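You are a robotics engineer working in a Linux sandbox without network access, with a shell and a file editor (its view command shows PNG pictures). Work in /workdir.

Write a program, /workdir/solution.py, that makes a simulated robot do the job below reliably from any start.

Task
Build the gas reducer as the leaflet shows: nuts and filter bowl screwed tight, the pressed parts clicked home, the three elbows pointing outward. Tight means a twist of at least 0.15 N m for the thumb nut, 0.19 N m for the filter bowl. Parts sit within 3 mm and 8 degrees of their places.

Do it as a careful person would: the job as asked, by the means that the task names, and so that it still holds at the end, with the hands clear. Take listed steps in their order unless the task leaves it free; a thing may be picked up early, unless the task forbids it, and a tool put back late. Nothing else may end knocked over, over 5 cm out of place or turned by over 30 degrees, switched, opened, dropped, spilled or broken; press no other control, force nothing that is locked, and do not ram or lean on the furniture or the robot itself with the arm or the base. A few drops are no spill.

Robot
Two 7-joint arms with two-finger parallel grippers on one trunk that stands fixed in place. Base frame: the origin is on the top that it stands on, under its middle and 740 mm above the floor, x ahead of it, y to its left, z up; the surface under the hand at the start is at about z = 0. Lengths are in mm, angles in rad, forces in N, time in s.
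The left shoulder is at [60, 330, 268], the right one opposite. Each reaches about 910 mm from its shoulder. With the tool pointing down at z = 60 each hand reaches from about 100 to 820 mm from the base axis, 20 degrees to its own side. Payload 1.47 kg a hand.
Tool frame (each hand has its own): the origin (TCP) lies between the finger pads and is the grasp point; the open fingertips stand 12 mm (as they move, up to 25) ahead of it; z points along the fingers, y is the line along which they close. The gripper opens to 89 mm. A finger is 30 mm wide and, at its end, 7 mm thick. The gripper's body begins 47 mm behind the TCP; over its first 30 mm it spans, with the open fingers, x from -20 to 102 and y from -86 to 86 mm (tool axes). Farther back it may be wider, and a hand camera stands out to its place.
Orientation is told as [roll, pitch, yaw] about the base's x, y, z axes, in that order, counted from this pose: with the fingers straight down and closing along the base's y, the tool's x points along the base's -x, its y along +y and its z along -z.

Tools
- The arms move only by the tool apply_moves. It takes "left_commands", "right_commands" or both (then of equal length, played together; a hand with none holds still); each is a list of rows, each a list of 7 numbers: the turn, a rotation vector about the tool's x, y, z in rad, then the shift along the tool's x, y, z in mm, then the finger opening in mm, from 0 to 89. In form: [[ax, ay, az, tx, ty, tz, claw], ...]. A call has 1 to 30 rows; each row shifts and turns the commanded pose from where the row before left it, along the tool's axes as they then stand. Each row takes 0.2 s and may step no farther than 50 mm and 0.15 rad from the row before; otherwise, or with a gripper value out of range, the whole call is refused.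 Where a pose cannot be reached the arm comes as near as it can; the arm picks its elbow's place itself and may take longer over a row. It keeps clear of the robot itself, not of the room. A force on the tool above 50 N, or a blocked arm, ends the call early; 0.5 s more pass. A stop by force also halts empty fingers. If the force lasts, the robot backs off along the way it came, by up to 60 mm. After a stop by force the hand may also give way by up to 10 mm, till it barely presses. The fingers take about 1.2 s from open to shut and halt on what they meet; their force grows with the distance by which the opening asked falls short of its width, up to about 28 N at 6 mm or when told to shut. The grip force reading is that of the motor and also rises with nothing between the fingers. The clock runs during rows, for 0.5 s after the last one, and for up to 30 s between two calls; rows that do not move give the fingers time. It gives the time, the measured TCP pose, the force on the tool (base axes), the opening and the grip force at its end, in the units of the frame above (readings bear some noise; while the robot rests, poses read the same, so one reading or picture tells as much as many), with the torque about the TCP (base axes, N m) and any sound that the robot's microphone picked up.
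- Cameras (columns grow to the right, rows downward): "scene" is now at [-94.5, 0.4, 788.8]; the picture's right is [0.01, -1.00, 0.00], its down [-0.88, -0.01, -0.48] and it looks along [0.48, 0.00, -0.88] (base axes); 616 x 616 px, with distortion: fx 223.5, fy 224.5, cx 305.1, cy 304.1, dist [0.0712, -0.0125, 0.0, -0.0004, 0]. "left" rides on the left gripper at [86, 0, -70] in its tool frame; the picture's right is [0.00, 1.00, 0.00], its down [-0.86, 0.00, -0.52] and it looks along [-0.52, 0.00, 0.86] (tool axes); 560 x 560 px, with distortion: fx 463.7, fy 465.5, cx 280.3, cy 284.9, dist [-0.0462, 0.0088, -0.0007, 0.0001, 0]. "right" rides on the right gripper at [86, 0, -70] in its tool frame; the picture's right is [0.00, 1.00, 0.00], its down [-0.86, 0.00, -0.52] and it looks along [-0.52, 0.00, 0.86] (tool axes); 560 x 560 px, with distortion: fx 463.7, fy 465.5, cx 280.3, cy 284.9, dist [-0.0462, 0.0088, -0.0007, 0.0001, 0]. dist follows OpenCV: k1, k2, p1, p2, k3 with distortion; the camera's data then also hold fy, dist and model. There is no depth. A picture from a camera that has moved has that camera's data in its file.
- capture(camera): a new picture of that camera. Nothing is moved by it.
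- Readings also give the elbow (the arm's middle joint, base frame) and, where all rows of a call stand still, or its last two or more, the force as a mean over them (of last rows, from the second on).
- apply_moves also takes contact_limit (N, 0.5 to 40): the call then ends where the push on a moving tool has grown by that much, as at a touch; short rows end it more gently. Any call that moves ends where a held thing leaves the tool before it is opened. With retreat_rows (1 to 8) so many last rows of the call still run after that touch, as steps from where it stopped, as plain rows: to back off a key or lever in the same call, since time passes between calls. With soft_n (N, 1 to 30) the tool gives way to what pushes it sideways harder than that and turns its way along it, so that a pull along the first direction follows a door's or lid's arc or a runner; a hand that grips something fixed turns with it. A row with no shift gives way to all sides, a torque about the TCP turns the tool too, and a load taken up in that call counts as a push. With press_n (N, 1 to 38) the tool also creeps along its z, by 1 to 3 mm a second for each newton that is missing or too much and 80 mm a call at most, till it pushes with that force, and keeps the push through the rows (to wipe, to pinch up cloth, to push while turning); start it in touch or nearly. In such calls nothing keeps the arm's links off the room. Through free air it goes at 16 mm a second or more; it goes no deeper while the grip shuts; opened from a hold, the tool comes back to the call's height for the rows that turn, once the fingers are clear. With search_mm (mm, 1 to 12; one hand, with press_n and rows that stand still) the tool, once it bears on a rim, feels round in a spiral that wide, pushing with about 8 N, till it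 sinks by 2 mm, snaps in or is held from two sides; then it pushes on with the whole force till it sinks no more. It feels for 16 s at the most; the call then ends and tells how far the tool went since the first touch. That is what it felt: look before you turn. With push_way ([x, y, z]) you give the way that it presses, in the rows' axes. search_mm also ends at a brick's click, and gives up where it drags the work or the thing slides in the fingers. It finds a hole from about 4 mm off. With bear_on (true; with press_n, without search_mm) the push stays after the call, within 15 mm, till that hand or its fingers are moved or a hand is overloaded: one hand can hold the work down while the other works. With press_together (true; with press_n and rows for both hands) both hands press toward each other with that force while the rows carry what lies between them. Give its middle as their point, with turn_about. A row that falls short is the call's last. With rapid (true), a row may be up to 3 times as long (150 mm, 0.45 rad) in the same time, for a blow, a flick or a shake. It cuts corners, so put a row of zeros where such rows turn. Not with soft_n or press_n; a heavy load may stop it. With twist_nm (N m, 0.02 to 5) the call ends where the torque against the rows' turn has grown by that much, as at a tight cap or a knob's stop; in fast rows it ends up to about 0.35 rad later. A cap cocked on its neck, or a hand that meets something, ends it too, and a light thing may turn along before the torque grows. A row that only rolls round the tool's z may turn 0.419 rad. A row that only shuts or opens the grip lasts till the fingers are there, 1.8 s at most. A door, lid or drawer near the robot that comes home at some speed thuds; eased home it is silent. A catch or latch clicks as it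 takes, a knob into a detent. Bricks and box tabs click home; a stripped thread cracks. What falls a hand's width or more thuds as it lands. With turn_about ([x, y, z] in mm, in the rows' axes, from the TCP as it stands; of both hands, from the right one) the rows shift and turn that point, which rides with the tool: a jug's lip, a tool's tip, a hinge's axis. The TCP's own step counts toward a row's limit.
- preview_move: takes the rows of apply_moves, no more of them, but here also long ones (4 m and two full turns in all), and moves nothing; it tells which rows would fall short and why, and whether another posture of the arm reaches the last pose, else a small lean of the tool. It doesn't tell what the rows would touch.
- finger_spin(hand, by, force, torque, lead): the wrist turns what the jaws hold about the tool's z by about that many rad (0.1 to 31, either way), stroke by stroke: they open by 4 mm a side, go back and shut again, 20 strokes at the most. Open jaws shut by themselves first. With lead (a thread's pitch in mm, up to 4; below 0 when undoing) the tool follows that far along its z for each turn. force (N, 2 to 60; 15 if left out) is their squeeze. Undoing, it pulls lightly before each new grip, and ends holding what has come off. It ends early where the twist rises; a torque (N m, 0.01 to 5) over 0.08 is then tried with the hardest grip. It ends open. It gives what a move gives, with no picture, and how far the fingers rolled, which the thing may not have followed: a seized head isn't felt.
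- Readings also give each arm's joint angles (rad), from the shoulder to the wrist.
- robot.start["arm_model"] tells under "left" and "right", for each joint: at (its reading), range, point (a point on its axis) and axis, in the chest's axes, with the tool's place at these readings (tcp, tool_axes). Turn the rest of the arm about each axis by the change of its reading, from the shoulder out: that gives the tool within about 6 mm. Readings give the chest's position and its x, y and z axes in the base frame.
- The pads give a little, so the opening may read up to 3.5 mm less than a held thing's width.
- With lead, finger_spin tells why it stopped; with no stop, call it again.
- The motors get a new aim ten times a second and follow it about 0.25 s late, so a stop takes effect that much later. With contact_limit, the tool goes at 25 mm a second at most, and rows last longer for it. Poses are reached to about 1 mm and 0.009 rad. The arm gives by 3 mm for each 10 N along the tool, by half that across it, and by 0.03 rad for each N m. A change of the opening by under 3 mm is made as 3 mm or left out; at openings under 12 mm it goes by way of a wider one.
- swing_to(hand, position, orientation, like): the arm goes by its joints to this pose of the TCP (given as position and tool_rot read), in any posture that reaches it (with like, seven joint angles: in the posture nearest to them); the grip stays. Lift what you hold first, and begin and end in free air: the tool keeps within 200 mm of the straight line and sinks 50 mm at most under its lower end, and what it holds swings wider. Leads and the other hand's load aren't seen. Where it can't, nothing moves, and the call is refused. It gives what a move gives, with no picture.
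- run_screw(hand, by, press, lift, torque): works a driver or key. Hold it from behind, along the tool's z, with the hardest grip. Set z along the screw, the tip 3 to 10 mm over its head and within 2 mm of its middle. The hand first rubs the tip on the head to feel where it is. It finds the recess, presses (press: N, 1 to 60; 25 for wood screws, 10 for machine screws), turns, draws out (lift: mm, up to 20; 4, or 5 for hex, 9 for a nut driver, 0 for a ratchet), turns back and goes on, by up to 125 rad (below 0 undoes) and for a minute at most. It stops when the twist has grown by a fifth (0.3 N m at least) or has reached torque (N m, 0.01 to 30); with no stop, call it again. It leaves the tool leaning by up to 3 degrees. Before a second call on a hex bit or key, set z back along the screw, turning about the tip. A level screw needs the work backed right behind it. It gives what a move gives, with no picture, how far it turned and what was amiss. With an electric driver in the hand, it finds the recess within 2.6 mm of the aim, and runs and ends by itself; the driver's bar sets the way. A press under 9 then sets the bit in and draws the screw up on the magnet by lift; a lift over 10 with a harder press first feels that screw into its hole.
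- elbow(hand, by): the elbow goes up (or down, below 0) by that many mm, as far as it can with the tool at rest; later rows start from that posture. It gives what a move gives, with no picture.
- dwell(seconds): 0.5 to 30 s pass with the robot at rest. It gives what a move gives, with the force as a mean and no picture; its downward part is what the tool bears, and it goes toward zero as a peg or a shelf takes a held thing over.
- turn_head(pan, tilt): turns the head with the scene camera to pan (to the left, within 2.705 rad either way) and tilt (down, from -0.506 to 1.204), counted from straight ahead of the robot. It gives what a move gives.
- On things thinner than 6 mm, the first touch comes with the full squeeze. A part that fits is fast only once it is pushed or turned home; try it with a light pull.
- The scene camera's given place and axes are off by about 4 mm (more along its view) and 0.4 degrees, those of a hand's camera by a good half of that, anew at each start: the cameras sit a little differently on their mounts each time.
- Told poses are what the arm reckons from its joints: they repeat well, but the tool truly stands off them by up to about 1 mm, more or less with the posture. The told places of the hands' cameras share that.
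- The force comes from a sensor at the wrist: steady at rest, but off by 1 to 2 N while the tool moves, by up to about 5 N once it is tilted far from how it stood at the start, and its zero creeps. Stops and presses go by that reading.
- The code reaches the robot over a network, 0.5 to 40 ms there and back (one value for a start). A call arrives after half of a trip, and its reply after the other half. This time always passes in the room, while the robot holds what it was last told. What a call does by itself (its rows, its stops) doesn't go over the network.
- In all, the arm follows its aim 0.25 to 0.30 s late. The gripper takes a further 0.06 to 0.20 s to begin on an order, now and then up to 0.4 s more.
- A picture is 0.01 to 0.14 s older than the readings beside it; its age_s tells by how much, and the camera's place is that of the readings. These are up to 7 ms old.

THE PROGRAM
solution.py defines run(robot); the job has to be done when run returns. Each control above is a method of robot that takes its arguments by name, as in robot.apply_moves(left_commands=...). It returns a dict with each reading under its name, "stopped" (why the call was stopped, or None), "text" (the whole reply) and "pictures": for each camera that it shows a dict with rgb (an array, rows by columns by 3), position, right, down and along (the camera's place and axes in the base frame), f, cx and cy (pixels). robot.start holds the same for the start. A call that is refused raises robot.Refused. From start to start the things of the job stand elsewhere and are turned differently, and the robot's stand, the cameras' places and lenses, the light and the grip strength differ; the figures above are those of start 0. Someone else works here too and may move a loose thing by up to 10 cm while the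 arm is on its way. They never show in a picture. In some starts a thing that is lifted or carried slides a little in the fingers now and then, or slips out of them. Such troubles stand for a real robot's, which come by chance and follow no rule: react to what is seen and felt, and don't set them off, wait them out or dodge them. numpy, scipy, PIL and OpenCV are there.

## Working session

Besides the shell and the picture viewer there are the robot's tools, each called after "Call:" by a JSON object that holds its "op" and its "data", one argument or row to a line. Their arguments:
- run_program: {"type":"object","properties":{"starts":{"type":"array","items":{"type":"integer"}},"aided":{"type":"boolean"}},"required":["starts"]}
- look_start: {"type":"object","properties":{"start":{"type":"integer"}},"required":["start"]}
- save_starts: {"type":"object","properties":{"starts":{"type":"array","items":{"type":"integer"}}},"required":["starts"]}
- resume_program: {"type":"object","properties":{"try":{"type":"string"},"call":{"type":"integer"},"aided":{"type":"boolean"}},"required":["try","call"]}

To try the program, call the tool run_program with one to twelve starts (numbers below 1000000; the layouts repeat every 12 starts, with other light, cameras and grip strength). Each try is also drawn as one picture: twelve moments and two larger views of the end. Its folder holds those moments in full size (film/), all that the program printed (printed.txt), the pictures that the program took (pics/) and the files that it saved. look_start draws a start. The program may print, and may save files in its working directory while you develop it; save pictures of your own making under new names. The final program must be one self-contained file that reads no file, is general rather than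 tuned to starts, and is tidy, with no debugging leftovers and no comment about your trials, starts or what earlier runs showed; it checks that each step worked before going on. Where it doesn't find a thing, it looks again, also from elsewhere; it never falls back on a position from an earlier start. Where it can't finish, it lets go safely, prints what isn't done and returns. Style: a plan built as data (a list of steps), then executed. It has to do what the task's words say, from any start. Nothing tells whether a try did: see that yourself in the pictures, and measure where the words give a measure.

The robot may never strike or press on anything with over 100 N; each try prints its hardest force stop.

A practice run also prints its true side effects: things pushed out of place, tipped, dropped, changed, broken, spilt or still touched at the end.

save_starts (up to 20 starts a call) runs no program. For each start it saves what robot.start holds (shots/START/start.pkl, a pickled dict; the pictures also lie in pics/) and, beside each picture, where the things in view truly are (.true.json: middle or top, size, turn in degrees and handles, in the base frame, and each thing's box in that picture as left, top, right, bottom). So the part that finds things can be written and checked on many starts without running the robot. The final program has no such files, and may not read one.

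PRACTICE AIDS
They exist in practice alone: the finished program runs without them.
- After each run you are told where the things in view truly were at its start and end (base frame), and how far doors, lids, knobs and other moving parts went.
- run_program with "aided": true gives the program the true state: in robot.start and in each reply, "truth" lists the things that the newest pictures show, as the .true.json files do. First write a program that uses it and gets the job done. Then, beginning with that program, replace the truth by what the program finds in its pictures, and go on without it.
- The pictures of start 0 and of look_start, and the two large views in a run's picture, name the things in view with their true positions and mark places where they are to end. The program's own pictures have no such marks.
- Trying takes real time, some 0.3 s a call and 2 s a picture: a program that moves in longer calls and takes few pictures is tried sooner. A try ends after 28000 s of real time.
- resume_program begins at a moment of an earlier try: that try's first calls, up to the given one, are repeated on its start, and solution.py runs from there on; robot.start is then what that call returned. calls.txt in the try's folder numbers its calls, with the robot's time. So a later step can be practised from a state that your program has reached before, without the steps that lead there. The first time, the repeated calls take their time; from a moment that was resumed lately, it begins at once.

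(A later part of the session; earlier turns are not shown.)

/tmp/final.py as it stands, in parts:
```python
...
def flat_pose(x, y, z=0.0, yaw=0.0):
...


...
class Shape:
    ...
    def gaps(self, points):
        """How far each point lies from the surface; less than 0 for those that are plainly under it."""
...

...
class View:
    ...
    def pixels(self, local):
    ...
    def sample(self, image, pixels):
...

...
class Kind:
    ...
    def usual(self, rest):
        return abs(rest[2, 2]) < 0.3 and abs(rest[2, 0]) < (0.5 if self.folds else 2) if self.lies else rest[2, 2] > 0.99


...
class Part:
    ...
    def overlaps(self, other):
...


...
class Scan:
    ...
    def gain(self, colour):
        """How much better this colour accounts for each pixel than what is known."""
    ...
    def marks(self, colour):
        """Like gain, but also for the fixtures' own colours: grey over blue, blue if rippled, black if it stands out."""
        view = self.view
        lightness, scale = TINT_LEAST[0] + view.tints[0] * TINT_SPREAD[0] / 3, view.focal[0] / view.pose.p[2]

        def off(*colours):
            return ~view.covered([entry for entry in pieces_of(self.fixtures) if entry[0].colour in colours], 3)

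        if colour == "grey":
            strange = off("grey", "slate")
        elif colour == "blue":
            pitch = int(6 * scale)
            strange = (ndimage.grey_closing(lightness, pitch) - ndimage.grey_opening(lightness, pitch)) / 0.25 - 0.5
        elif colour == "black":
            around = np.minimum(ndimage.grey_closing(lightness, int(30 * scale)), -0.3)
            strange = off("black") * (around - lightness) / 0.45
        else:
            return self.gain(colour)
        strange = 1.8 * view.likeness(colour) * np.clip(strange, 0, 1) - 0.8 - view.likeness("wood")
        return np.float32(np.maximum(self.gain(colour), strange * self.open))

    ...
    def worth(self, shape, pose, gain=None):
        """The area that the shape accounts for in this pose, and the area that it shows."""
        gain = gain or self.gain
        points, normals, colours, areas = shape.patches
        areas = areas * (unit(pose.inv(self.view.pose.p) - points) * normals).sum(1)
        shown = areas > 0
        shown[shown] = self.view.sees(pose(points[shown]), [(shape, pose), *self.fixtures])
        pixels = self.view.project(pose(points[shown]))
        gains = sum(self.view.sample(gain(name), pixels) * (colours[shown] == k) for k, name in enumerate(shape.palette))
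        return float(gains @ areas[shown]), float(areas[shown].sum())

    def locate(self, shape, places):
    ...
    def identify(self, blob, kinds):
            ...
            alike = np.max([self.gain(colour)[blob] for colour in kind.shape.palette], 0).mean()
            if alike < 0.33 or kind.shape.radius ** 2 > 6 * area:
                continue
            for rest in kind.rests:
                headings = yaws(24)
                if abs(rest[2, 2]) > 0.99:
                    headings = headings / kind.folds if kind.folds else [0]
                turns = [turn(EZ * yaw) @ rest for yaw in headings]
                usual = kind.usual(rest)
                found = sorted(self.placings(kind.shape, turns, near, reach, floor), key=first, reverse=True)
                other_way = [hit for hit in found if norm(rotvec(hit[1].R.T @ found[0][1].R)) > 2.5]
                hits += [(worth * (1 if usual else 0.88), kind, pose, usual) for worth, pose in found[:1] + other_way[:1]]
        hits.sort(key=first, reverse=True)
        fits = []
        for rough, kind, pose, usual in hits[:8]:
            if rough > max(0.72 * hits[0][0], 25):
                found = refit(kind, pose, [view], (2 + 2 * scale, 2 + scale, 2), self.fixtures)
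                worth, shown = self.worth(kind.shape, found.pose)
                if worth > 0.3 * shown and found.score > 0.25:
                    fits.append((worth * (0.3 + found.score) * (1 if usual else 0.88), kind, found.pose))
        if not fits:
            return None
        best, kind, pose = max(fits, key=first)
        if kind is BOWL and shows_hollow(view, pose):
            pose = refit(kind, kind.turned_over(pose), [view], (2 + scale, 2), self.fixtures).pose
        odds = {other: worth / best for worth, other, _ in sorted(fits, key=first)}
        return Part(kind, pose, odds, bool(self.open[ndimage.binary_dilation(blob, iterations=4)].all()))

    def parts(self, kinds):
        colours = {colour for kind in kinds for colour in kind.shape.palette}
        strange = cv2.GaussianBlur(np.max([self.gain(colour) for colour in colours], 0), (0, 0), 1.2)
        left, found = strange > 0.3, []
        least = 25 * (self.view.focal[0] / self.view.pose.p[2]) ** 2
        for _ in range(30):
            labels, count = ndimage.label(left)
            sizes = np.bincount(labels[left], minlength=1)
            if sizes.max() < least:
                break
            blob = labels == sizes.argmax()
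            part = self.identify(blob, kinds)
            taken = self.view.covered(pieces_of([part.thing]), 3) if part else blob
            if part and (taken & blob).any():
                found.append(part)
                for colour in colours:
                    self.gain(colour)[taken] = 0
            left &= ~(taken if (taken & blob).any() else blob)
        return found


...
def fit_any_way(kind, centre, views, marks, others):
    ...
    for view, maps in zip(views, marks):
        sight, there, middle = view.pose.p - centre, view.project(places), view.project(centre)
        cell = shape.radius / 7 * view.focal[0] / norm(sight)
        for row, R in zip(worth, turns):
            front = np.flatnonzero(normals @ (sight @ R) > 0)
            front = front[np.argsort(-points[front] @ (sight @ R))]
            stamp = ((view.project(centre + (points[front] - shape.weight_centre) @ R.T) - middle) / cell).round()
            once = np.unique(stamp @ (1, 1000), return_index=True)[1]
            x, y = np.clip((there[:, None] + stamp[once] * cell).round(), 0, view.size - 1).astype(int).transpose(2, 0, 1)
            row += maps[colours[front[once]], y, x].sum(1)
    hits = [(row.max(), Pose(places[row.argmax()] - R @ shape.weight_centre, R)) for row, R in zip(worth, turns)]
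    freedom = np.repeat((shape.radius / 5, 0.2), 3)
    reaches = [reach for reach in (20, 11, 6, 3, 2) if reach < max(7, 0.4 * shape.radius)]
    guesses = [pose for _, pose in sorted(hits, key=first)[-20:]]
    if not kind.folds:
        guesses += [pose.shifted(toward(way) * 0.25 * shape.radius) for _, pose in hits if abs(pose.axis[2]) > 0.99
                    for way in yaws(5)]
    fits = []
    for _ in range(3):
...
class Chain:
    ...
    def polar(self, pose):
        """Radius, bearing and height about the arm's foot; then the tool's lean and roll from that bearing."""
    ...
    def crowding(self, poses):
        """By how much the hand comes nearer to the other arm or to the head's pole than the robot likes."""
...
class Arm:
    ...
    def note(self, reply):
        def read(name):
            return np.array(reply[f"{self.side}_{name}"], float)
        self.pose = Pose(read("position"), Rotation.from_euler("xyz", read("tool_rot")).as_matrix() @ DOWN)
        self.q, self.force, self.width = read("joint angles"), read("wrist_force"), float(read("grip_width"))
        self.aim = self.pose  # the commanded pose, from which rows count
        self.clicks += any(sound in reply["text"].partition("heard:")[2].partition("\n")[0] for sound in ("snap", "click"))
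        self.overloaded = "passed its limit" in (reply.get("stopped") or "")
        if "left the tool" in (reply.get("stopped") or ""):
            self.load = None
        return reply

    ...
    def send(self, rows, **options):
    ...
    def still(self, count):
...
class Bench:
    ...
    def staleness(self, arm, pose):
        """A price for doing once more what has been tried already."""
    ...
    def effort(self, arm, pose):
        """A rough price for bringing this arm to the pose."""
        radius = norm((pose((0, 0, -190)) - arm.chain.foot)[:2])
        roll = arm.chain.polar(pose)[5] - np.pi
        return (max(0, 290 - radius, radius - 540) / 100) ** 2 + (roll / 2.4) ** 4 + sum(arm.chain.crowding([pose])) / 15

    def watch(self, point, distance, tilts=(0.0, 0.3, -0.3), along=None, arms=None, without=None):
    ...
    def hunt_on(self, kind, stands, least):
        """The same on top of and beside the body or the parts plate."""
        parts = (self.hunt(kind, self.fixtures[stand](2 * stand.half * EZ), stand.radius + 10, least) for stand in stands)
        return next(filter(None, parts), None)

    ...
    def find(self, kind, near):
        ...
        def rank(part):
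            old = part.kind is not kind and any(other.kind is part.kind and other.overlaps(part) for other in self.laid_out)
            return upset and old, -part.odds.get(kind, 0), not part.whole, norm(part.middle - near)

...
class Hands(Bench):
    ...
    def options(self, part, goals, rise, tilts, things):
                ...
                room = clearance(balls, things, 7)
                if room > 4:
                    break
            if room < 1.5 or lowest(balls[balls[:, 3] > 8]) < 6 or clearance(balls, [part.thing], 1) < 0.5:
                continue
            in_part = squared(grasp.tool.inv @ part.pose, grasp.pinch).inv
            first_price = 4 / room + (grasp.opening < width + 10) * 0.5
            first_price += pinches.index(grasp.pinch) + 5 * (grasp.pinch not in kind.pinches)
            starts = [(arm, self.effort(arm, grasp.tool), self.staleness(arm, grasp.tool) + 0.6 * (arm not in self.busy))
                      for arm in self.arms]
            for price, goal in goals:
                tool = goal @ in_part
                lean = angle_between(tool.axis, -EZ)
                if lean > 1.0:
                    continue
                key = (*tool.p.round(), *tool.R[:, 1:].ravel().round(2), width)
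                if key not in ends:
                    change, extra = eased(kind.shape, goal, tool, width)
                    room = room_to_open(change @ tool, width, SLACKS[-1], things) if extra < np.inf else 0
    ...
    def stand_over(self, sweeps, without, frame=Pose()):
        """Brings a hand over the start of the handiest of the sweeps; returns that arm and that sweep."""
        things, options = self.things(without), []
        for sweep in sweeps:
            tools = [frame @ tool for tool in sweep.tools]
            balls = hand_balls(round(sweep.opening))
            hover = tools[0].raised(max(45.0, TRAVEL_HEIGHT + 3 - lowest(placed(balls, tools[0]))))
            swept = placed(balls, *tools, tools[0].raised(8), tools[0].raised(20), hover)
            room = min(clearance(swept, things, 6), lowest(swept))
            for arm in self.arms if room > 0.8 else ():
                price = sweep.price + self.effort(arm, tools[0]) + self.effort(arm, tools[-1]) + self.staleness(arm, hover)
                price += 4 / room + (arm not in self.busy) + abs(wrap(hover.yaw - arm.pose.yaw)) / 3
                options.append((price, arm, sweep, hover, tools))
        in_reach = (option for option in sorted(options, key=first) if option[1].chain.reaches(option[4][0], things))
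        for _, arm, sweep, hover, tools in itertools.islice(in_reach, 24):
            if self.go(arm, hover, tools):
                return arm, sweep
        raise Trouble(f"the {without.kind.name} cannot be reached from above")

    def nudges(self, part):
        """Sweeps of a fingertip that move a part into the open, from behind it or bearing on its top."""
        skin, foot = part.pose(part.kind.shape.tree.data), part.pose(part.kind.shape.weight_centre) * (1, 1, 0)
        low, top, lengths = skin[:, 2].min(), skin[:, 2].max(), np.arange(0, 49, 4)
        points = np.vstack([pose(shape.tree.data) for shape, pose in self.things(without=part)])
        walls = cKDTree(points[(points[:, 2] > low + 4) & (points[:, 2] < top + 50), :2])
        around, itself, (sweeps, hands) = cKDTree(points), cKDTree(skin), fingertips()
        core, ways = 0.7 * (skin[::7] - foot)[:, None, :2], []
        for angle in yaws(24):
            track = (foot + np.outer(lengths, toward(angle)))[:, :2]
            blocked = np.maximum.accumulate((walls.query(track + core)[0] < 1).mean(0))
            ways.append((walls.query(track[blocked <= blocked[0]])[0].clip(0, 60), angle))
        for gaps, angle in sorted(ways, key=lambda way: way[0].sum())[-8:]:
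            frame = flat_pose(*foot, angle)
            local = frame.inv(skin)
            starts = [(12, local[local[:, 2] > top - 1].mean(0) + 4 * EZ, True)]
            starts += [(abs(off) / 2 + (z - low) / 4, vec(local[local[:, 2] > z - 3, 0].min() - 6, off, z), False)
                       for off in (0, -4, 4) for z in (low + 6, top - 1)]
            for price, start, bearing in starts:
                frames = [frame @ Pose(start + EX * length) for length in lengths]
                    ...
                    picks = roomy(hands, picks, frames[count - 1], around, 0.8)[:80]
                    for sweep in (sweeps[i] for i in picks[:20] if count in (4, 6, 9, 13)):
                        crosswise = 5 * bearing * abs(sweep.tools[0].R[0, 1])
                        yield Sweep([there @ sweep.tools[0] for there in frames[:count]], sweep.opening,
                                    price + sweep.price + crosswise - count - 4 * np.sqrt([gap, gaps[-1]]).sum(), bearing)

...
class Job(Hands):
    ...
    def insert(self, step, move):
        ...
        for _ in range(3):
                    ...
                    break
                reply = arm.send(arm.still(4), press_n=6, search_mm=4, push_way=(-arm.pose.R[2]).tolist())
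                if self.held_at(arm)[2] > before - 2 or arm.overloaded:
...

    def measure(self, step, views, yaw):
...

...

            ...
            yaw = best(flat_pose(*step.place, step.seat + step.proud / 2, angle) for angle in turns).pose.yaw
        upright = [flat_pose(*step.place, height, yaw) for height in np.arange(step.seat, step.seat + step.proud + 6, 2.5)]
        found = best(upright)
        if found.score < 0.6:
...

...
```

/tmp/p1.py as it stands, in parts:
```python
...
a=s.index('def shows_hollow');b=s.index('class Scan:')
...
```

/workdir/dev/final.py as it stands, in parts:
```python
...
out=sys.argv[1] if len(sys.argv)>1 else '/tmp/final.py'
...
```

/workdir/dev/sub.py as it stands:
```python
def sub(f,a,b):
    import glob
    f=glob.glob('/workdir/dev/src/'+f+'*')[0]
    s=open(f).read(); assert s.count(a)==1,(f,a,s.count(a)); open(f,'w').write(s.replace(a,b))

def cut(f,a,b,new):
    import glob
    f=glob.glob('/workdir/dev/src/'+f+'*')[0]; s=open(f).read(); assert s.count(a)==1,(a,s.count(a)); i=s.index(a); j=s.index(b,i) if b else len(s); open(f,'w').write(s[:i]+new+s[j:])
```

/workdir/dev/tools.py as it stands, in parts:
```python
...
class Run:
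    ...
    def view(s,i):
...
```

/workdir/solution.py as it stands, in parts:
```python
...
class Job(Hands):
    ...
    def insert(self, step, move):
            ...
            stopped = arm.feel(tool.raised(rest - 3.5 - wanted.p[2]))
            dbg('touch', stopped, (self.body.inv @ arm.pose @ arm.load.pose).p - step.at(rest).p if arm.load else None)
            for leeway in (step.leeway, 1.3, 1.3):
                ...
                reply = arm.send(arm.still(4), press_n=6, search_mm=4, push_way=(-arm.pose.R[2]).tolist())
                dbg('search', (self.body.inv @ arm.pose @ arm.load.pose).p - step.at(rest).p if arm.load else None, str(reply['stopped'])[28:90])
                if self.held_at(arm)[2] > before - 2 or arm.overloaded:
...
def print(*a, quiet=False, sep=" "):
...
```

```bash
cd /workdir; python3 - <<'E'
exec(open('dev/sub.py').read())
sub('30','''        return abs(rest[2, 2]) < 0.3 and abs(rest[2, 0]) < (0.5 if self.folds else 2) if self.lies else rest[2, 2] > 0.99
''','''        if self.lies:
            return abs(rest[2, 2]) < 0.3 and (abs(rest[2, 0]) < 0.5 or not self.folds)
        return rest[2, 2] > 0.99
''')
sub('35','''"""Like gain, but also for the fixtures' own colours: grey over blue, blue if rippled, black if it stands out."""''','''"""Like gain, but also for the fixtures' colours: grey over blue, blue if rippled, black if it stands out."""''')
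sub('35','''        gains = sum(self.view.sample(gain(name), pixels) * (colours[shown] == k) for k, name in enumerate(shape.palette))
''','''        gains = sum(self.view.sample(gain(name), pixels) * (colours[shown] == k)
                    for k, name in enumerate(shape.palette))
''')
sub('35','''                usual = kind.usual(rest)
''','''                chance = 1 if kind.usual(rest) else 0.88
''')
sub('35','''(worth * (1 if usual else 0.88), kind, pose, usual)''','''(worth * chance, kind, pose, chance)''')
sub('35','''for rough, kind, pose, usual in''','''for rough, kind, pose, chance in''')
sub('35','''(0.3 + found.score) * (1 if usual else 0.88)''','''(0.3 + found.score) * chance''')
sub('35','''            x, y = np.clip((there[:, None] + stamp[once] * cell).round(), 0, view.size - 1).astype(int).transpose(2, 0, 1)
            row += maps[colours[front[once]], y, x].sum(1)
''','''            pixels = np.clip((there[:, None] + stamp[once] * cell).round(), 0, view.size - 1).astype(int)
            row += maps[colours[front[once]], pixels[..., 1], pixels[..., 0]].sum(1)
''')
sub('35','''            labels, count = ndimage.label(left)''','''            labels, _ = ndimage.label(left)''')
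sub('40','''        self.clicks += any(sound in reply["text"].partition("heard:")[2].partition("\\n")[0] for sound in ("snap", "click"))
        self.overloaded = "passed its limit" in (reply.get("stopped") or "")
        if "left the tool" in (reply.get("stopped") or ""):
''','''        heard, stopped = reply["text"].partition("heard:")[2].partition("\\n")[0], reply.get("stopped") or ""
        self.clicks += "snap" in heard or "click" in heard
        self.overloaded = "passed its limit" in stopped
        if "left the tool" in stopped:
''')
sub('50','''        roll = arm.chain.polar(pose)[5] - np.pi
        return (max(0, 290 - radius, radius - 540) / 100) ** 2 + (roll / 2.4) ** 4 + sum(arm.chain.crowding([pose])) / 15
''','''        roll, crowding = arm.chain.polar(pose)[5] - np.pi, sum(arm.chain.crowding([pose]))
        return (max(0, 290 - radius, radius - 540) / 100) ** 2 + (roll / 2.4) ** 4 + crowding / 15
''')
sub('50','''stand.radius + 10, least) for stand in stands)''','''stand.radius + 10, least)
                 for stand in stands)''')
sub('50','''            old = part.kind is not kind and any(other.kind is part.kind and other.overlaps(part) for other in self.laid_out)
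            return upset and old,''','''            unmoved = any(other.kind is part.kind is not kind and other.overlaps(part) for other in self.laid_out)
            return upset and unmoved,''')
sub('60','''            starts = [(arm, self.effort(arm, grasp.tool), self.staleness(arm, grasp.tool) + 0.6 * (arm not in self.busy))
                      for arm in self.arms]
''','''            starts = [(arm, self.effort(arm, grasp.tool),
                       self.staleness(arm, grasp.tool) + 0.6 * (arm not in self.busy)) for arm in self.arms]
''')
sub('60','''self.effort(arm, tools[-1]) + self.staleness(arm, hover)
                price += 4 / room + (arm''','''self.effort(arm, tools[-1]) + 4 / room
                price += self.staleness(arm, hover) + (arm''')
sub('60','''                    for sweep in (sweeps[i] for i in picks[:20]''','''                    gain = count + 4 * np.sqrt([gap, gaps[-1]]).sum()
                    for sweep in (sweeps[i] for i in picks[:20]''')
sub('60','''crosswise - count - 4 * np.sqrt([gap, gaps[-1]]).sum(), bearing)''','''crosswise - gain, bearing)''')
sub('70','''        upright = [flat_pose(*step.place, height, yaw) for height in np.arange(step.seat, step.seat + step.proud + 6, 2.5)]
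''','''        upright = [flat_pose(*step.place, step.seat + rise, yaw) for rise in np.arange(0, step.proud + 6, 2.5)]
''')
sub('70','''                reply = arm.send(arm.still(4), press_n=6''','''                arm.send(arm.still(4), press_n=6''')
sub('70',''' if arm.load else None, str(reply['stopped'])[28:90])''',''' if arm.load else None)''')
E
python3 dev/final.py /workdir/solution.py; cp -r dev/src dev/src_run42; python3 -c "
import runpy,time;t=time.time();d=runpy.run_path('/workdir/solution.py');print(len(d['PLAN']),time.time()-t)"; grep -n "open(\|import \|truth\|dbg" solution.py | head -20
```

```text
unused __call__
unused __matmul__
2453 lines
19 0.6508316993713379
3:import copy
4:import itertools
5:from contextlib import suppress
6:from dataclasses import dataclass, field, replace
7:from functools import cached_property, lru_cache, partial
9:import cv2
10:import numpy as np
11:from scipy import ndimage
12:from scipy.spatial import ConvexHull, cKDTree
13:from scipy.spatial.transform import Rotation
1787:def room_to_open(tool, width, slack, things):
1886:                    room = room_to_open(change @ tool, width, SLACKS[-1], things) if extra < np.inf else 0
2005:        slack = next((s for s in SLACKS if room_to_open(arm.pose, arm.width, s, things) > 2), SLACKS[-1])
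2052:            if (room_to_open(tool, arm.width, SLACKS[-1], things) > 0 and arm.chain.reaches(tool, things)
2219:            if room_to_open(tool, arm.width, 0, self.things()) < -0.5:
```

Call:
{"op": "run_program", "data": {
  "starts": [96,97,98,99,100,101,102,103,104,105,106,107]
}}

```text
start 96: the program ran to its end; ended at 2481 s after 935 calls; force stops 0; side effects: none; picture: runs/042_start96/film.png
truly, at the start (base frame, mm): valve pin middle [209.0, 298.0, 7.0], turned 27.0 degrees; valve lever middle [279.0, 156.0, 4.0], turned 0.0 degrees; diaphragm middle [293.0, 343.0, 11.0], turned -23.0 degrees; main spring middle [122.0, 28.0, 15.0], turned 141.0 degrees; spring seat middle [405.0, 202.0, 7.0], turned 21.0 degrees; reducer cover middle [482.0, 302.0, 27.0], turned 124.0 degrees; filter element middle [466.0, -63.0, 13.0], turned -42.0 degrees; ring magnet middle [277.0, 230.0, 5.0], turned -80.0 degrees; thumb nut middle [482.0, -165.0, 7.0], turned -111.0 degrees; thumb nut middle [194.0, -399.0, 7.0], turned 75.0 degrees; thumb nut middle [147.0, -79.0, 7.0], turned -150.0 degrees; thumb nut middle [363.0, -329.0, 7.0], turned 129.0 degrees; adjuster cap middle [427.0, -161.0, 7.0], turned -120.0 degrees; filter bowl middle [202.0, 18.0, 19.0], turned 166.0 degrees; water elbow middle [475.0, -340.0, 9.0], turned 113.0 degrees; water elbow middle [378.0, -392.0, 9.0], turned 137.0 degrees
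truly, at the end (base frame, mm): reducer cover middle [346.0, 0.0, 86.0], turned 90.0 degrees; thumb nut middle [384.0, 39.0, 73.0], turned -92.0 degrees; thumb nut middle [384.0, -39.0, 73.0], turned 153.0 degrees; thumb nut middle [306.0, -39.0, 73.0], turned -162.0 degrees; thumb nut middle [306.0, 39.0, 73.0], turned 112.0 degrees; adjuster cap middle [346.0, 0.0, 111.0], turned -120.0 degrees; filter bowl middle [345.0, 88.0, 57.0], turned 25.0 degrees; water elbow middle [367.0, -90.0, 49.0], turned -89.0 degrees; water elbow middle [323.0, -90.0, 49.0], turned -89.0 degrees; gas elbow middle [263.0, 0.0, 49.0], turned -90.0 degrees; temperature sensor middle [417.0, -17.0, 50.0], turned -118.0 degrees; inlet bung middle [417.0, 19.0, 44.0], turned -165.0 degrees
inlet bung: the inlet bung slipped out of the fingers
thumb nut: the thumb nut is no longer where it was
water elbow: the water elbow slipped out of the fingers
The gas reducer is built.

start 97: the program ran to its end; ended at 2302 s after 879 calls; force stops 0; side effects: none; picture: runs/042_start97/film.png
truly, at the start (base frame, mm): valve pin middle [366.0, 371.0, 7.0], turned -64.0 degrees; valve lever middle [242.0, 648.0, 4.0], turned 41.0 degrees; diaphragm middle [392.0, 482.0, 11.0], turned 158.0 degrees; main spring middle [348.0, 571.0, 15.0], turned 10.0 degrees; spring seat middle [472.0, 268.0, 7.0], turned -164.0 degrees; reducer cover middle [257.0, 421.0, 27.0], turned -173.0 degrees; filter element middle [467.0, 200.0, 13.0], turned -158.0 degrees; ring magnet middle [469.0, 312.0, 5.0], turned -173.0 degrees; thumb nut middle [463.0, 42.0, 7.0], turned -22.0 degrees; thumb nut middle [478.0, -144.0, 7.0], turned -14.0 degrees; thumb nut middle [368.0, -21.0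, 7.0], turned -154.0 degrees; adjuster cap middle [347.0, -214.0, 7.0], turned -1.0 degrees; filter bowl middle [446.0, 382.0, 19.0], turned 83.0 degrees; water elbow middle [153.0, 38.0, 9.0], turned 75.0 degrees; water elbow middle [359.0, -173.0, 9.0], turned -71.0 degrees; gas elbow middle [174.0, -197.0, 8.0], turned -6.0 degrees
truly, at the end (base frame, mm): reducer cover middle [346.0, 199.0, 86.0], turned 180.0 degrees; thumb nut middle [306.0, 239.0, 73.0], turned 93.0 degrees; thumb nut middle [384.0, 239.0, 73.0], turned -45.0 degrees; thumb nut middle [384.0, 161.0, 73.0], turned -22.0 degrees; thumb nut middle [306.0, 161.0, 73.0], turned -168.0 degrees; adjuster cap middle [346.0, 199.0, 111.0], turned 44.0 degrees; filter bowl middle [345.0, 288.0, 57.0], turned 77.0 degrees; water elbow middle [368.0, 110.0, 49.0], turned -87.0 degrees; water elbow middle [323.0, 110.0, 49.0], turned -89.0 degrees; gas elbow middle [263.0, 200.0, 49.0], turned -90.0 degrees; temperature sensor middle [417.0, 183.0, 50.0], turned -135.0 degrees; inlet bung middle [417.0, 219.0, 44.0], turned -70.0 degrees
thumb nut: the thumb nut slipped out of the fingers
filter bowl: the filter bowl slipped out of the fingers
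The gas reducer is built.

start 98: the program ran to its end; ended at 2915 s after 1139 calls; force stops 0; side effects: none; picture: runs/042_start98/film.png
truly, at the start (base frame, mm): valve pin middle [371.0, 149.0, 7.0], turned -117.0 degrees; valve lever middle [233.0, 196.0, 4.0], turned 89.0 degrees; diaphragm middle [113.0, 215.0, 11.0], turned 148.0 degrees; main spring middle [262.0, 451.0, 15.0], turned -22.0 degrees; spring seat middle [402.0, 219.0, 7.0], turned 108.0 degrees; reducer cover middle [286.0, 334.0, 27.0], turned -92.0 degrees; filter element middle [210.0, 132.0, 13.0], turned -57.0 degrees; ring magnet middle [197.0, 32.0, 5.0], turned 129.0 degrees; thumb nut middle [127.0, 45.0, 7.0], turned 8.0 degrees; thumb nut middle [188.0, -105.0, 7.0], turned -28.0 degrees; thumb nut middle [469.0, -87.0, 7.0], turned 152.0 degrees; thumb nut middle [106.0, -61.0, 7.0], turned 163.0 degrees; adjuster cap middle [460.0, 181.0, 7.0], turned 158.0 degrees; filter bowl middle [520.0, 277.0, 19.0], turned 161.0 degrees; water elbow middle [486.0, -331.0, 9.0], turned -69.0 degrees; water elbow middle [437.0, -148.0, 9.0], turned -151.0 degrees
truly, at the end (base frame, mm): reducer cover middle [346.0, 0.0, 86.0], turned -90.0 degrees; thumb nut middle [306.0, 39.0, 73.0], turned -127.0 degrees; thumb nut middle [306.0, -39.0, 73.0], turned -40.0 degrees; thumb nut middle [384.0, 39.0, 73.0], turned -80.0 degrees; thumb nut middle [384.0, -39.0, 73.0], turned 143.0 degrees; adjuster cap middle [346.0, 0.0, 111.0], turned 174.0 degrees; filter bowl middle [345.0, 88.0, 57.0], turned -9.0 degrees; water elbow middle [323.0, -90.0, 49.0], turned -89.0 degrees; water elbow middle [367.0, -90.0, 49.0], turned -89.0 degrees; gas elbow middle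 [263.0, 0.0, 49.0], turned -91.0 degrees; temperature sensor middle [417.0, -17.0, 50.0], turned -143.0 degrees; inlet bung middle [417.0, 18.0, 45.0], turned -73.0 degrees
thumb nut: the thumb nut slipped out of the fingers
thumb nut: the thumb nut slipped out of the fingers
thumb nut: the thumb nut slipped out of the fingers
The gas reducer is built.

start 99: the program ran to its end; ended at 2376 s after 914 calls; force stops 0; side effects: none; picture: runs/042_start99/film.png
truly, at the start (base frame, mm): valve pin middle [387.0, 286.0, 7.0], turned -27.0 degrees; valve lever middle [175.0, 300.0, 4.0], turned 175.0 degrees; diaphragm middle [220.0, 470.0, 11.0], turned 126.0 degrees; main spring middle [466.0, 154.0, 15.0], turned 151.0 degrees; spring seat middle [337.0, 313.0, 7.0], turned -76.0 degrees; reducer cover middle [358.0, 522.0, 27.0], turned -62.0 degrees; filter element middle [368.0, 387.0, 13.0], turned 39.0 degrees; ring magnet middle [435.0, 313.0, 5.0], turned -144.0 degrees; thumb nut middle [363.0, -229.0, 7.0], turned -166.0 degrees; thumb nut middle [368.0, -79.0, 7.0], turned 166.0 degrees; thumb nut middle [347.0, -312.0, 7.0], turned 166.0 degrees; thumb nut middle [372.0, -130.0, 7.0], turned -100.0 degrees; adjuster cap middle [477.0, 51.0, 7.0], turned 84.0 degrees; filter bowl middle [472.0, 421.0, 19.0], turned 179.0 degrees; water elbow middle [147.0, -139.0, 9.0], turned -121.0 degrees; water elbow middle [439.0, -77.0, 9.0], turned -119.0 degrees
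truly, at the end (base frame, mm): reducer cover middle [346.0, 99.0, 86.0], turned -90.0 degrees; thumb nut middle [306.0, 139.0, 73.0], turned -173.0 degrees; thumb nut middle [384.0, 139.0, 73.0], turned 152.0 degrees; thumb nut middle [384.0, 61.0, 73.0], turned 153.0 degrees; thumb nut middle [306.0, 61.0, 73.0], turned -112.0 degrees; adjuster cap middle [346.0, 99.0, 111.0], turned 84.0 degrees; filter bowl middle [345.0, 188.0, 57.0], turned 82.0 degrees; water elbow middle [323.0, 10.0, 49.0], turned -91.0 degrees; water elbow middle [367.0, 10.0, 49.0], turned -90.0 degrees; gas elbow middle [263.0, 100.0, 49.0], turned -90.0 degrees; temperature sensor middle [417.0, 83.0, 50.0], turned -149.0 degrees; inlet bung middle [417.0, 119.0, 45.0], turned -121.0 degrees
inlet bung: the inlet bung is no longer where it was
thumb nut: the thumb nut slipped out of the fingers
filter bowl: the filter bowl slipped out of the fingers
The gas reducer is built.

start 100: the program ran to its end; ended at 2863 s after 1152 calls; force stops 0; side effects: none; picture: runs/042_start100/film.png
truly, at the start (base frame, mm): valve pin middle [431.0, 526.0, 7.0], turned 172.0 degrees; valve lever middle [262.0, 381.0, 4.0], turned 83.0 degrees; diaphragm middle [254.0, 494.0, 11.0], turned 110.0 degrees; main spring middle [195.0, 83.0, 15.0], turned 133.0 degrees; spring seat middle [164.0, 558.0, 7.0], turned 165.0 degrees; reducer cover middle [341.0, 652.0, 27.0], turned 143.0 degrees; filter element middle [154.0, 441.0, 13.0], turned -13.0 degrees; ring magnet middle [437.0, 438.0, 5.0], turned -14.0 degrees; thumb nut middle [373.0, -151.0, 7.0], turned 161.0 degrees; thumb nut middle [191.0, -210.0, 7.0], turned 102.0 degrees; thumb nut middle [370.0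, 32.0, 7.0], turned -48.0 degrees; thumb nut middle [457.0, 120.0, 7.0], turned 31.0 degrees; adjuster cap middle [442.0, -44.0, 7.0], turned -32.0 degrees; filter bowl middle [370.0, 413.0, 19.0], turned -35.0 degrees; water elbow middle [180.0, -27.0, 9.0], turned 83.0 degrees; water elbow middle [229.0, 168.0, 9.0], turned -84.0 degrees
truly, at the end (base frame, mm): reducer cover middle [345.0, 200.0, 86.0], turned 90.0 degrees; thumb nut middle [306.0, 239.0, 73.0], turned 164.0 degrees; thumb nut middle [384.0, 161.0, 73.0], turned 98.0 degrees; thumb nut middle [306.0, 161.0, 73.0], turned -65.0 degrees; thumb nut middle [384.0, 239.0, 73.0], turned 110.0 degrees; adjuster cap middle [345.0, 200.0, 111.0], turned -34.0 degrees; filter bowl middle [345.0, 288.0, 57.0], turned -15.0 degrees; water elbow middle [323.0, 110.0, 49.0], turned -89.0 degrees; water elbow middle [367.0, 110.0, 49.0], turned -89.0 degrees; gas elbow middle [263.0, 200.0, 49.0], turned -88.0 degrees; temperature sensor middle [417.0, 183.0, 50.0], turned 149.0 degrees; inlet bung middle [417.0, 219.0, 44.0], turned 70.0 degrees
temperature sensor: the temperature sensor slipped out of the fingers
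thumb nut: the thumb nut is no longer where it was
thumb nut: the thumb nut slipped out of the fingers
thumb nut: the thumb nut slipped out of the fingers
thumb nut: the fingers did not close on the thumb nut as they should
gas elbow: the gas elbow cannot be reached from above
gas elbow: the gas elbow cannot be reached from above
gas elbow: the gas elbow cannot be reached from above
The gas reducer is built.

start 101: the program ran to its end; ended at 2415 s after 916 calls; force stops 0; side effects: none; picture: runs/042_start101/film.png
truly, at the start (base frame, mm): valve pin middle [381.0, 525.0, 7.0], turned -158.0 degrees; valve lever middle [145.0, 153.0, 4.0], turned 97.0 degrees; diaphragm middle [225.0, 335.0, 11.0], turned -92.0 degrees; main spring middle [227.0, 487.0, 15.0], turned -41.0 degrees; reducer cover middle [356.0, 420.0, 27.0], turned 167.0 degrees; filter element middle [413.0, 290.0, 13.0], turned -147.0 degrees; ring magnet middle [294.0, 280.0, 5.0], turned -150.0 degrees; thumb nut middle [513.0, -201.0, 7.0], turned 16.0 degrees; thumb nut middle [185.0, 72.0, 7.0], turned -101.0 degrees; thumb nut middle [435.0, -71.0, 7.0], turned -61.0 degrees; thumb nut middle [357.0, -295.0, 7.0], turned 59.0 degrees; adjuster cap middle [145.0, -164.0, 7.0], turned -155.0 degrees; filter bowl middle [475.0, 426.0, 19.0], turned -13.0 degrees; water elbow middle [136.0, -42.0, 9.0], turned -56.0 degrees; water elbow middle [439.0, -185.0, 9.0], turned 108.0 degrees; gas elbow middle [367.0, -199.0, 8.0], turned 159.0 degrees
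truly, at the end (base frame, mm): reducer cover middle [346.0, 100.0, 86.0], turned 180.0 degrees; thumb nut middle [306.0, 139.0, 73.0], turned -9.0 degrees; thumb nut middle [384.0, 139.0, 73.0], turned -110.0 degrees; thumb nut middle [306.0, 61.0, 73.0], turned -88.0 degrees; thumb nut middle [384.0, 61.0, 73.0], turned 37.0 degrees; adjuster cap middle [346.0, 100.0, 111.0], turned -156.0 degrees; filter bowl middle [345.0, 188.0, 57.0], turned -12.0 degrees; water elbow middle [323.0, 10.0, 49.0], turned -89.0 degrees; water elbow middle [367.0, 10.0, 49.0], turned -91.0 degrees; gas elbow middle [263.0, 100.0, 49.0], turned -90.0 degrees; temperature sensor middle [417.0, 83.0, 50.0], turned -168.0 degrees; inlet bung middle [417.0, 119.0, 44.0], turned -56.0 degrees
valve pin: the valve pin slipped out of the fingers
The gas reducer is built.

start 102: the program ran to its end; ended at 2473 s after 921 calls; force stops 0; side effects: none; picture: runs/042_start102/film.png
truly, at the start (base frame, mm): valve pin middle [345.0, 267.0, 7.0], turned 179.0 degrees; valve lever middle [97.0, 220.0, 4.0], turned -69.0 degrees; diaphragm middle [142.0, 127.0, 11.0], turned 129.0 degrees; main spring middle [386.0, -187.0, 15.0], turned 12.0 degrees; spring seat middle [33.0, 189.0, 7.0], turned -140.0 degrees; reducer cover middle [328.0, 413.0, 27.0], turned -25.0 degrees; filter element middle [357.0, 218.0, 13.0], turned 23.0 degrees; ring magnet middle [522.0, 265.0, 5.0], turned -71.0 degrees; thumb nut middle [428.0, -229.0, 7.0], turned -84.0 degrees; thumb nut middle [521.0, -306.0, 7.0], turned 123.0 degrees; thumb nut middle [418.0, -286.0, 7.0], turned -175.0 degrees; thumb nut middle [134.0, -1.0, 7.0], turned -20.0 degrees; adjuster cap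 middle [519.0, -362.0, 7.0], turned -65.0 degrees; filter bowl middle [475.0, 117.0, 19.0], turned 113.0 degrees; water elbow middle [385.0, -364.0, 9.0], turned 23.0 degrees; water elbow middle [351.0, -292.0, 9.0], turned -139.0 degrees
truly, at the end (base frame, mm): reducer cover middle [346.0, 0.0, 86.0], turned -90.0 degrees; thumb nut middle [306.0, -39.0, 73.0], turned -97.0 degrees; thumb nut middle [384.0, -39.0, 73.0], turned 110.0 degrees; thumb nut middle [306.0, 39.0, 73.0], turned 172.0 degrees; thumb nut middle [384.0, 39.0, 73.0], turned -80.0 degrees; adjuster cap middle [346.0, 0.0, 111.0], turned -66.0 degrees; filter bowl middle [345.0, 88.0, 57.0], turned 130.0 degrees; water elbow middle [323.0, -90.0, 49.0], turned -88.0 degrees; water elbow middle [367.0, -90.0, 49.0], turned -88.0 degrees; gas elbow middle [263.0, 0.0, 49.0], turned -91.0 degrees; temperature sensor middle [417.0, -17.0, 50.0], turned -160.0 degrees; inlet bung middle [417.0, 19.0, 44.0], turned 121.0 degrees
inlet bung: the inlet bung is no longer where it was
gas elbow: the gas elbow slipped out of the fingers
gas elbow: the gas elbow slipped out of the fingers
gas elbow: the gas elbow slipped out of the fingers
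The gas reducer is built.

start 103: the program ran to its end; ended at 2026 s after 721 calls; force stops 0; side effects: none; picture: runs/042_start103/film.png
truly, at the start (base frame, mm): valve pin middle [376.0, 339.0, 7.0], turned 37.0 degrees; valve lever middle [355.0, 282.0, 4.0], turned 11.0 degrees; diaphragm middle [293.0, 415.0, 11.0], turned 30.0 degrees; main spring middle [424.0, 549.0, 15.0], turned 50.0 degrees; spring seat middle [427.0, 310.0, 7.0], turned 3.0 degrees; reducer cover middle [545.0, 422.0, 27.0], turned -178.0 degrees; filter element middle [200.0, 89.0, 13.0], turned 81.0 degrees; ring magnet middle [152.0, 301.0, 5.0], turned -90.0 degrees; thumb nut middle [401.0, -268.0, 7.0], turned -23.0 degrees; thumb nut middle [481.0, 32.0, 7.0], turned 161.0 degrees; thumb nut middle [387.0, -109.0, 7.0], turned -127.0 degrees; thumb nut middle [372.0, -372.0, 7.0], turned -156.0 degrees; adjuster cap middle [260.0, -280.0, 7.0], turned -161.0 degrees; filter bowl middle [218.0, 234.0, 19.0], turned 52.0 degrees; water elbow middle [426.0, -165.0, 9.0], turned 50.0 degrees; water elbow middle [521.0, -208.0, 9.0], turned 51.0 degrees
truly, at the end (base frame, mm): reducer cover middle [345.0, 100.0, 86.0], turned 180.0 degrees; thumb nut middle [306.0, 139.0, 73.0], turned -39.0 degrees; thumb nut middle [384.0, 139.0, 73.0], turned 134.0 degrees; thumb nut middle [306.0, 61.0, 73.0], turned -139.0 degrees; thumb nut middle [384.0, 61.0, 73.0], turned -171.0 degrees; adjuster cap middle [345.0, 100.0, 111.0], turned -162.0 degrees; filter bowl middle [345.0, 188.0, 57.0], turned 18.0 degrees; water elbow middle [367.0, 10.0, 49.0], turned -88.0 degrees; water elbow middle [323.0, 10.0, 49.0], turned -89.0 degrees; gas elbow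 middle [263.0, 100.0, 49.0], turned -91.0 degrees; temperature sensor middle [417.0, 83.0, 50.0], turned -140.0 degrees; inlet bung middle [416.0, 118.0, 45.0], turned 80.0 degrees
The gas reducer is built.

start 104: the program ran to its end; ended at 2196 s after 855 calls; force stops 0; side effects: none; picture: runs/042_start104/film.png
truly, at the start (base frame, mm): valve pin middle [480.0, 212.0, 7.0], turned 0.0 degrees; diaphragm middle [217.0, 479.0, 11.0], turned -118.0 degrees; main spring middle [217.0, 628.0, 15.0], turned -164.0 degrees; spring seat middle [358.0, 420.0, 7.0], turned 88.0 degrees; reducer cover middle [418.0, 520.0, 27.0], turned -80.0 degrees; filter element middle [463.0, 291.0, 13.0], turned -76.0 degrees; ring magnet middle [399.0, 367.0, 5.0], turned -12.0 degrees; thumb nut middle [63.0, 164.0, 7.0], turned -51.0 degrees; thumb nut middle [361.0, -123.0, 7.0], turned -69.0 degrees; thumb nut middle [375.0, -78.0, 7.0], turned -91.0 degrees; thumb nut middle [360.0, 11.0, 7.0], turned 91.0 degrees; adjuster cap middle [408.0, -155.0, 7.0], turned 20.0 degrees; filter bowl middle [556.0, 485.0, 19.0], turned -88.0 degrees; water elbow middle [141.0, -77.0, 9.0], turned 87.0 degrees; water elbow middle [182.0, 198.0, 9.0], turned 174.0 degrees; gas elbow middle [482.0, -228.0, 8.0], turned -92.0 degrees
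truly, at the end (base frame, mm): reducer cover middle [345.0, 199.0, 86.0], turned -90.0 degrees; thumb nut middle [306.0, 161.0, 73.0], turned -54.0 degrees; thumb nut middle [384.0, 161.0, 73.0], turned -81.0 degrees; thumb nut middle [306.0, 239.0, 73.0], turned -132.0 degrees; thumb nut middle [384.0, 239.0, 73.0], turned 81.0 degrees; adjuster cap middle [345.0, 199.0, 111.0], turned -25.0 degrees; filter bowl middle [345.0, 288.0, 57.0], turned -11.0 degrees; water elbow middle [368.0, 110.0, 49.0], turned -85.0 degrees; water elbow middle [323.0, 110.0, 49.0], turned -90.0 degrees; gas elbow middle [263.0, 200.0, 49.0], turned -88.0 degrees; temperature sensor middle [417.0, 183.0, 50.0], turned -153.0 degrees; inlet bung middle [417.0, 219.0, 44.0], turned -74.0 degrees
water elbow: the water elbow slipped out of the fingers
water elbow: the water elbow slipped out of the fingers
The gas reducer is built.

start 105: the program ran to its end; ended at 2202 s after 849 calls; force stops 0; side effects: none; picture: runs/042_start105/film.png
truly, at the start (base frame, mm): valve pin middle [344.0, 345.0, 7.0], turned 179.0 degrees; valve lever middle [387.0, 261.0, 4.0], turned -89.0 degrees; main spring middle [147.0, 108.0, 15.0], turned 16.0 degrees; spring seat middle [191.0, 257.0, 7.0], turned 176.0 degrees; reducer cover middle [450.0, 483.0, 27.0], turned 87.0 degrees; filter element middle [269.0, 301.0, 13.0], turned -74.0 degrees; ring magnet middle [211.0, 157.0, 5.0], turned 125.0 degrees; thumb nut middle [475.0, 98.0, 7.0], turned 177.0 degrees; thumb nut middle [511.0, -314.0, 7.0], turned -95.0 degrees; thumb nut middle [360.0, -109.0, 7.0], turned -96.0 degrees; thumb nut middle [28.0, -134.0, 7.0], turned 58.0 degrees; adjuster cap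 middle [149.0, 6.0, 7.0], turned 122.0 degrees; filter bowl middle [471.0, -2.0, 19.0], turned 146.0 degrees; water elbow middle [453.0, -87.0, 9.0], turned 10.0 degrees; water elbow middle [327.0, -24.0, 12.0], turned 80.0 degrees; gas elbow middle [193.0, -317.0, 8.0], turned 25.0 degrees
truly, at the end (base frame, mm): reducer cover middle [345.0, 100.0, 86.0], turned 90.0 degrees; thumb nut middle [384.0, 139.0, 73.0], turned 155.0 degrees; thumb nut middle [384.0, 61.0, 73.0], turned -111.0 degrees; thumb nut middle [306.0, 61.0, 73.0], turned -107.0 degrees; thumb nut middle [306.0, 139.0, 73.0], turned 83.0 degrees; adjuster cap middle [345.0, 100.0, 111.0], turned 122.0 degrees; filter bowl middle [345.0, 188.0, 57.0], turned 0.0 degrees; water elbow middle [323.0, 10.0, 49.0], turned -88.0 degrees; water elbow middle [367.0, 10.0, 49.0], turned -90.0 degrees; gas elbow middle [263.0, 100.0, 49.0], turned -90.0 degrees; temperature sensor middle [417.0, 83.0, 50.0], turned -150.0 degrees; inlet bung middle [417.0, 119.0, 44.0], turned -138.0 degrees
valve lever: the valve lever is no longer where it was
The gas reducer is built.

start 106: the program did not end by itself; ended at 1118 s after 482 calls; force stops 0; side effects: none; picture: runs/042_start106/film.png
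truly, at the start (base frame, mm): valve pin middle [294.0, 261.0, 7.0], turned -162.0 degrees; valve lever middle [236.0, 369.0, 4.0], turned -12.0 degrees; diaphragm middle [137.0, -4.0, 11.0], turned 91.0 degrees; main spring middle [467.0, -47.0, 15.0], turned 76.0 degrees; spring seat middle [397.0, 267.0, 7.0], turned 27.0 degrees; reducer cover middle [149.0, 137.0, 27.0], turned -139.0 degrees; filter element middle [369.0, 130.0, 13.0], turned 31.0 degrees; ring magnet middle [349.0, 244.0, 5.0], turned -78.0 degrees; thumb nut middle [197.0, -120.0, 7.0], turned 34.0 degrees; thumb nut middle [442.0, -248.0, 7.0], turned 167.0 degrees; thumb nut middle [420.0, -313.0, 7.0], turned -122.0 degrees; thumb nut middle [146.0, -194.0, 7.0], turned -107.0 degrees; adjuster cap middle [234.0, -465.0, 7.0], turned 46.0 degrees; filter bowl middle [533.0, 179.0, 19.0], turned 126.0 degrees; water elbow middle [206.0, -400.0, 9.0], turned -173.0 degrees; water elbow middle [356.0, -537.0, 9.0], turned -90.0 degrees
truly, at the end (base frame, mm): valve pin middle [345.0, -33.0, 37.0], turned -162.0 degrees; valve lever middle [236.0, 369.0, 4.0], turned -12.0 degrees; diaphragm middle [137.0, -4.0, 11.0], turned 91.0 degrees; main spring middle [467.0, -47.0, 15.0], turned 76.0 degrees; spring seat middle [397.0, 267.0, 7.0], turned 27.0 degrees; reducer cover middle [149.0, 137.0, 27.0], turned -139.0 degrees; filter element middle [369.0, 130.0, 13.0], turned 31.0 degrees; ring magnet middle [349.0, 244.0, 5.0], turned -78.0 degrees; thumb nut middle [197.0, -120.0, 7.0], turned 34.0 degrees; thumb nut middle [442.0, -248.0, 7.0], turned 167.0 degrees; thumb nut middle [420.0, -313.0, 7.0], turned -122.0 degrees; thumb nut middle [146.0, -194.0, 7.0], turned -107.0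 degrees; adjuster cap middle [234.0, -465.0, 7.0], turned 46.0 degrees; filter bowl middle [533.0, 179.0, 19.0], turned 126.0 degrees; water elbow middle [206.0, -400.0, 9.0], turned -173.0 degrees; water elbow middle [356.0, -537.0, 9.0], turned -90.0 degrees
valve pin: the valve pin does not show in its place
valve pin: the valve pin cannot be reached from above
valve pin: the valve pin cannot be reached from above
valve pin: the valve pin cannot be reached from above

start 107: the program ran to its end; ended at 2054 s after 752 calls; force stops 0; side effects: none; picture: runs/042_start107/film.png
truly, at the start (base frame, mm): valve pin middle [499.0, 345.0, 7.0], turned 5.0 degrees; valve lever middle [263.0, 364.0, 4.0], turned -142.0 degrees; diaphragm middle [133.0, 195.0, 11.0], turned -33.0 degrees; main spring middle [395.0, 504.0, 15.0], turned -141.0 degrees; spring seat middle [489.0, 172.0, 7.0], turned -6.0 degrees; reducer cover middle [374.0, 364.0, 27.0], turned -93.0 degrees; filter element middle [239.0, 25.0, 13.0], turned 7.0 degrees; thumb nut middle [417.0, -344.0, 7.0], turned 42.0 degrees; thumb nut middle [453.0, 117.0, 7.0], turned 104.0 degrees; thumb nut middle [106.0, -123.0, 7.0], turned 74.0 degrees; thumb nut middle [169.0, -84.0, 7.0], turned -8.0 degrees; adjuster cap middle [155.0, 55.0, 7.0], turned -20.0 degrees; filter bowl middle [333.0, 271.0, 19.0], turned 14.0 degrees; water elbow middle [200.0, -364.0, 9.0], turned -130.0 degrees; water elbow middle [401.0, -154.0, 9.0], turned 120.0 degrees; gas elbow middle [81.0, -53.0, 8.0], turned 64.0 degrees
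truly, at the end (base frame, mm): reducer cover middle [345.0, 100.0, 86.0], turned -90.0 degrees; thumb nut middle [384.0, 61.0, 73.0], turned 7.0 degrees; thumb nut middle [384.0, 139.0, 73.0], turned 100.0 degrees; thumb nut middle [306.0, 139.0, 73.0], turned 49.0 degrees; thumb nut middle [306.0, 61.0, 73.0], turned -22.0 degrees; adjuster cap middle [345.0, 100.0, 111.0], turned -20.0 degrees; filter bowl middle [345.0, 188.0, 57.0], turned 31.0 degrees; water elbow middle [323.0, 10.0, 49.0], turned -89.0 degrees; water elbow middle [367.0, 10.0, 49.0], turned -89.0 degrees; gas elbow middle [263.0, 100.0, 49.0], turned -91.0 degrees; temperature sensor middle [417.0, 83.0, 50.0], turned -162.0 degrees; inlet bung middle [417.0, 119.0, 44.0], turned -71.0 degrees
The gas reducer is built.
```

```bash
cd /workdir; ls runs/042_start106 runs/042_start106/pics | head -12; ls runs/042_start106/pics | wc -l; cat runs/042_start106/printed.txt; tail -12 runs/042_start106/calls.txt; grep -n capture runs/042_start106/calls.txt | awk '{printf "%s:%s ", NR-1, $1}' | cut -c1-1500; echo; dmesg 2>/dev/null | tail -5; cat /sys/fs/cgroup/memory.events /sys/fs/cgroup/memory.peak 2>/dev/null; free -m; ls -la --time-style=full-iso runs/042_start10[4-7]/printed.txt runs/042_start106/pics | (head -8; tail -3)
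```

```text
runs/042_start106:
calls.txt
film
film.png
pics
printed.txt
solution.py

runs/042_start106/pics:
000_left.json
000_left.png
000_right.json
240
valve pin: the valve pin does not show in its place
valve pin: the valve pin cannot be reached from above
valve pin: the valve pin cannot be reached from above
valve pin: the valve pin cannot be reached from above
471 1100.8 s apply_moves
472 1103.3 s apply_moves
473 1103.3 s capture
474 1103.5 s preview_move
475 1107.3 s apply_moves
476 1107.3 s capture
477 1107.6 s preview_move
478 1111.4 s apply_moves
479 1113.3 s swing_to
480 1113.4 s preview_move
481 1118.3 s apply_moves
482 1118.3 s capture
0:8:8 1:11:11 2:14:14 3:17:17 4:22:22 5:25:25 6:28:28 7:31:31 8:34:34 9:37:37 10:40:40 11:44:44 12:48:48 13:51:51 14:54:54 15:60:60 16:63:63 17:67:67 18:70:70 19:76:76 20:79:79 21:82:82 22:86:86 23:90:90 24:95:95 25:100:100 26:105:105 27:108:108 28:114:114 29:132:132 30:135:135 31:139:139 32:142:142 33:148:148 34:156:156 35:159:159 36:170:170 37:173:173 38:176:176 39:181:181 40:188:188 41:191:191 42:196:196 43:202:202 44:205:205 45:208:208 46:214:214 47:217:217 48:220:220 49:223:223 50:226:226 51:232:232 52:235:235 53:238:238 54:241:241 55:244:244 56:247:247 57:250:250 58:254:254 59:257:257 60:262:262 61:265:265 62:268:268 63:271:271 64:274:274 65:280:280 66:283:283 67:286:286 68:289:289 69:295:295 70:301:301 71:305:305 72:308:308 73:313:313 74:316:316 75:319:319 76:322:322 77:325:325 78:330:330 79:333:333 80:336:336 81:342:342 82:345:345 83:348:348 84:352:352 85:355:355 86:358:358 87:363:363 88:366:366 89:369:369 90:376:376 91:381:381 92:385:385 93:388:388 94:394:394 95:397:397 96:400:400 97:404:404 98:409:409 99:412:412 100:416:416 101:421:421 102:425:425 103:429:429 104:432:432 105:437:437 106:442:442 107:446:446 108:449:449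 109:452:452 110:458:458 111:463:463 112:466:466 113:469:469 114:473:473 115:476:476 116:482:482 

               total        used        free      shared  buff/cache   available
Mem:            3984         350        3607          13         257        3634
Swap:              0           0           0
-rw-r--r-- 1 agent agent   138 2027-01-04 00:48:00.890637446 +0000 runs/042_start104/printed.txt
-rw-r--r-- 1 agent agent    81 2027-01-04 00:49:19.610633911 +0000 runs/042_start105/printed.txt
-rw-r--r-- 1 agent agent   214 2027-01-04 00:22:14.762706881 +0000 runs/042_start106/printed.txt
-rw-r--r-- 1 agent agent    26 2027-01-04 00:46:07.218642551 +0000 runs/042_start107/printed.txt

runs/042_start106/pics:
total 49080
drwxr-xr-x 2 agent agent  12288 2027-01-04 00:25:48.878697265 +0000 .
-rw-r--r-- 1 agent agent 370626 1970-01-01 00:00:00.000000000 +0000 530_right.png
-rw-r--r-- 1 agent agent    271 1970-01-01 00:00:00.000000000 +0000 536_left.json
-rw-r--r-- 1 agent agent 472826 1970-01-01 00:00:00.000000000 +0000 536_left.png
```

```bash
cd /workdir; ls runs/042_start106/pics/*.png | sed -n 24,38p; python3 - <<'E'
import glob,cv2,numpy as np
F=sorted(glob.glob('/workdir/runs/042_start106/pics/*.png'))[3:]
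ims=[]
for i in range(29,37):
    im=cv2.imread(F[i])[::-1,::-1].copy(); cv2.putText(im,str(i),(3,14),0,.5,(0,255,255),1); ims.append(cv2.resize(im,None,fx=.85,fy=.85,interpolation=cv2.INTER_AREA))
cv2.imwrite('/tmp/a.png',np.vstack([np.hstack(ims[:4]),np.hstack(ims[4:])]))
E
```

```text
runs/042_start106/pics/101_right.png
runs/042_start106/pics/105_right.png
runs/042_start106/pics/110_right.png
runs/042_start106/pics/115_right.png
runs/042_start106/pics/121_left.png
runs/042_start106/pics/126_right.png
runs/042_start106/pics/132_right.png
runs/042_start106/pics/135_right.png
runs/042_start106/pics/142_right.png
runs/042_start106/pics/162_right.png
runs/042_start106/pics/165_right.png
runs/042_start106/pics/169_right.png
runs/042_start106/pics/173_right.png
runs/042_start106/pics/179_right.png
runs/042_start106/pics/188_right.png
```

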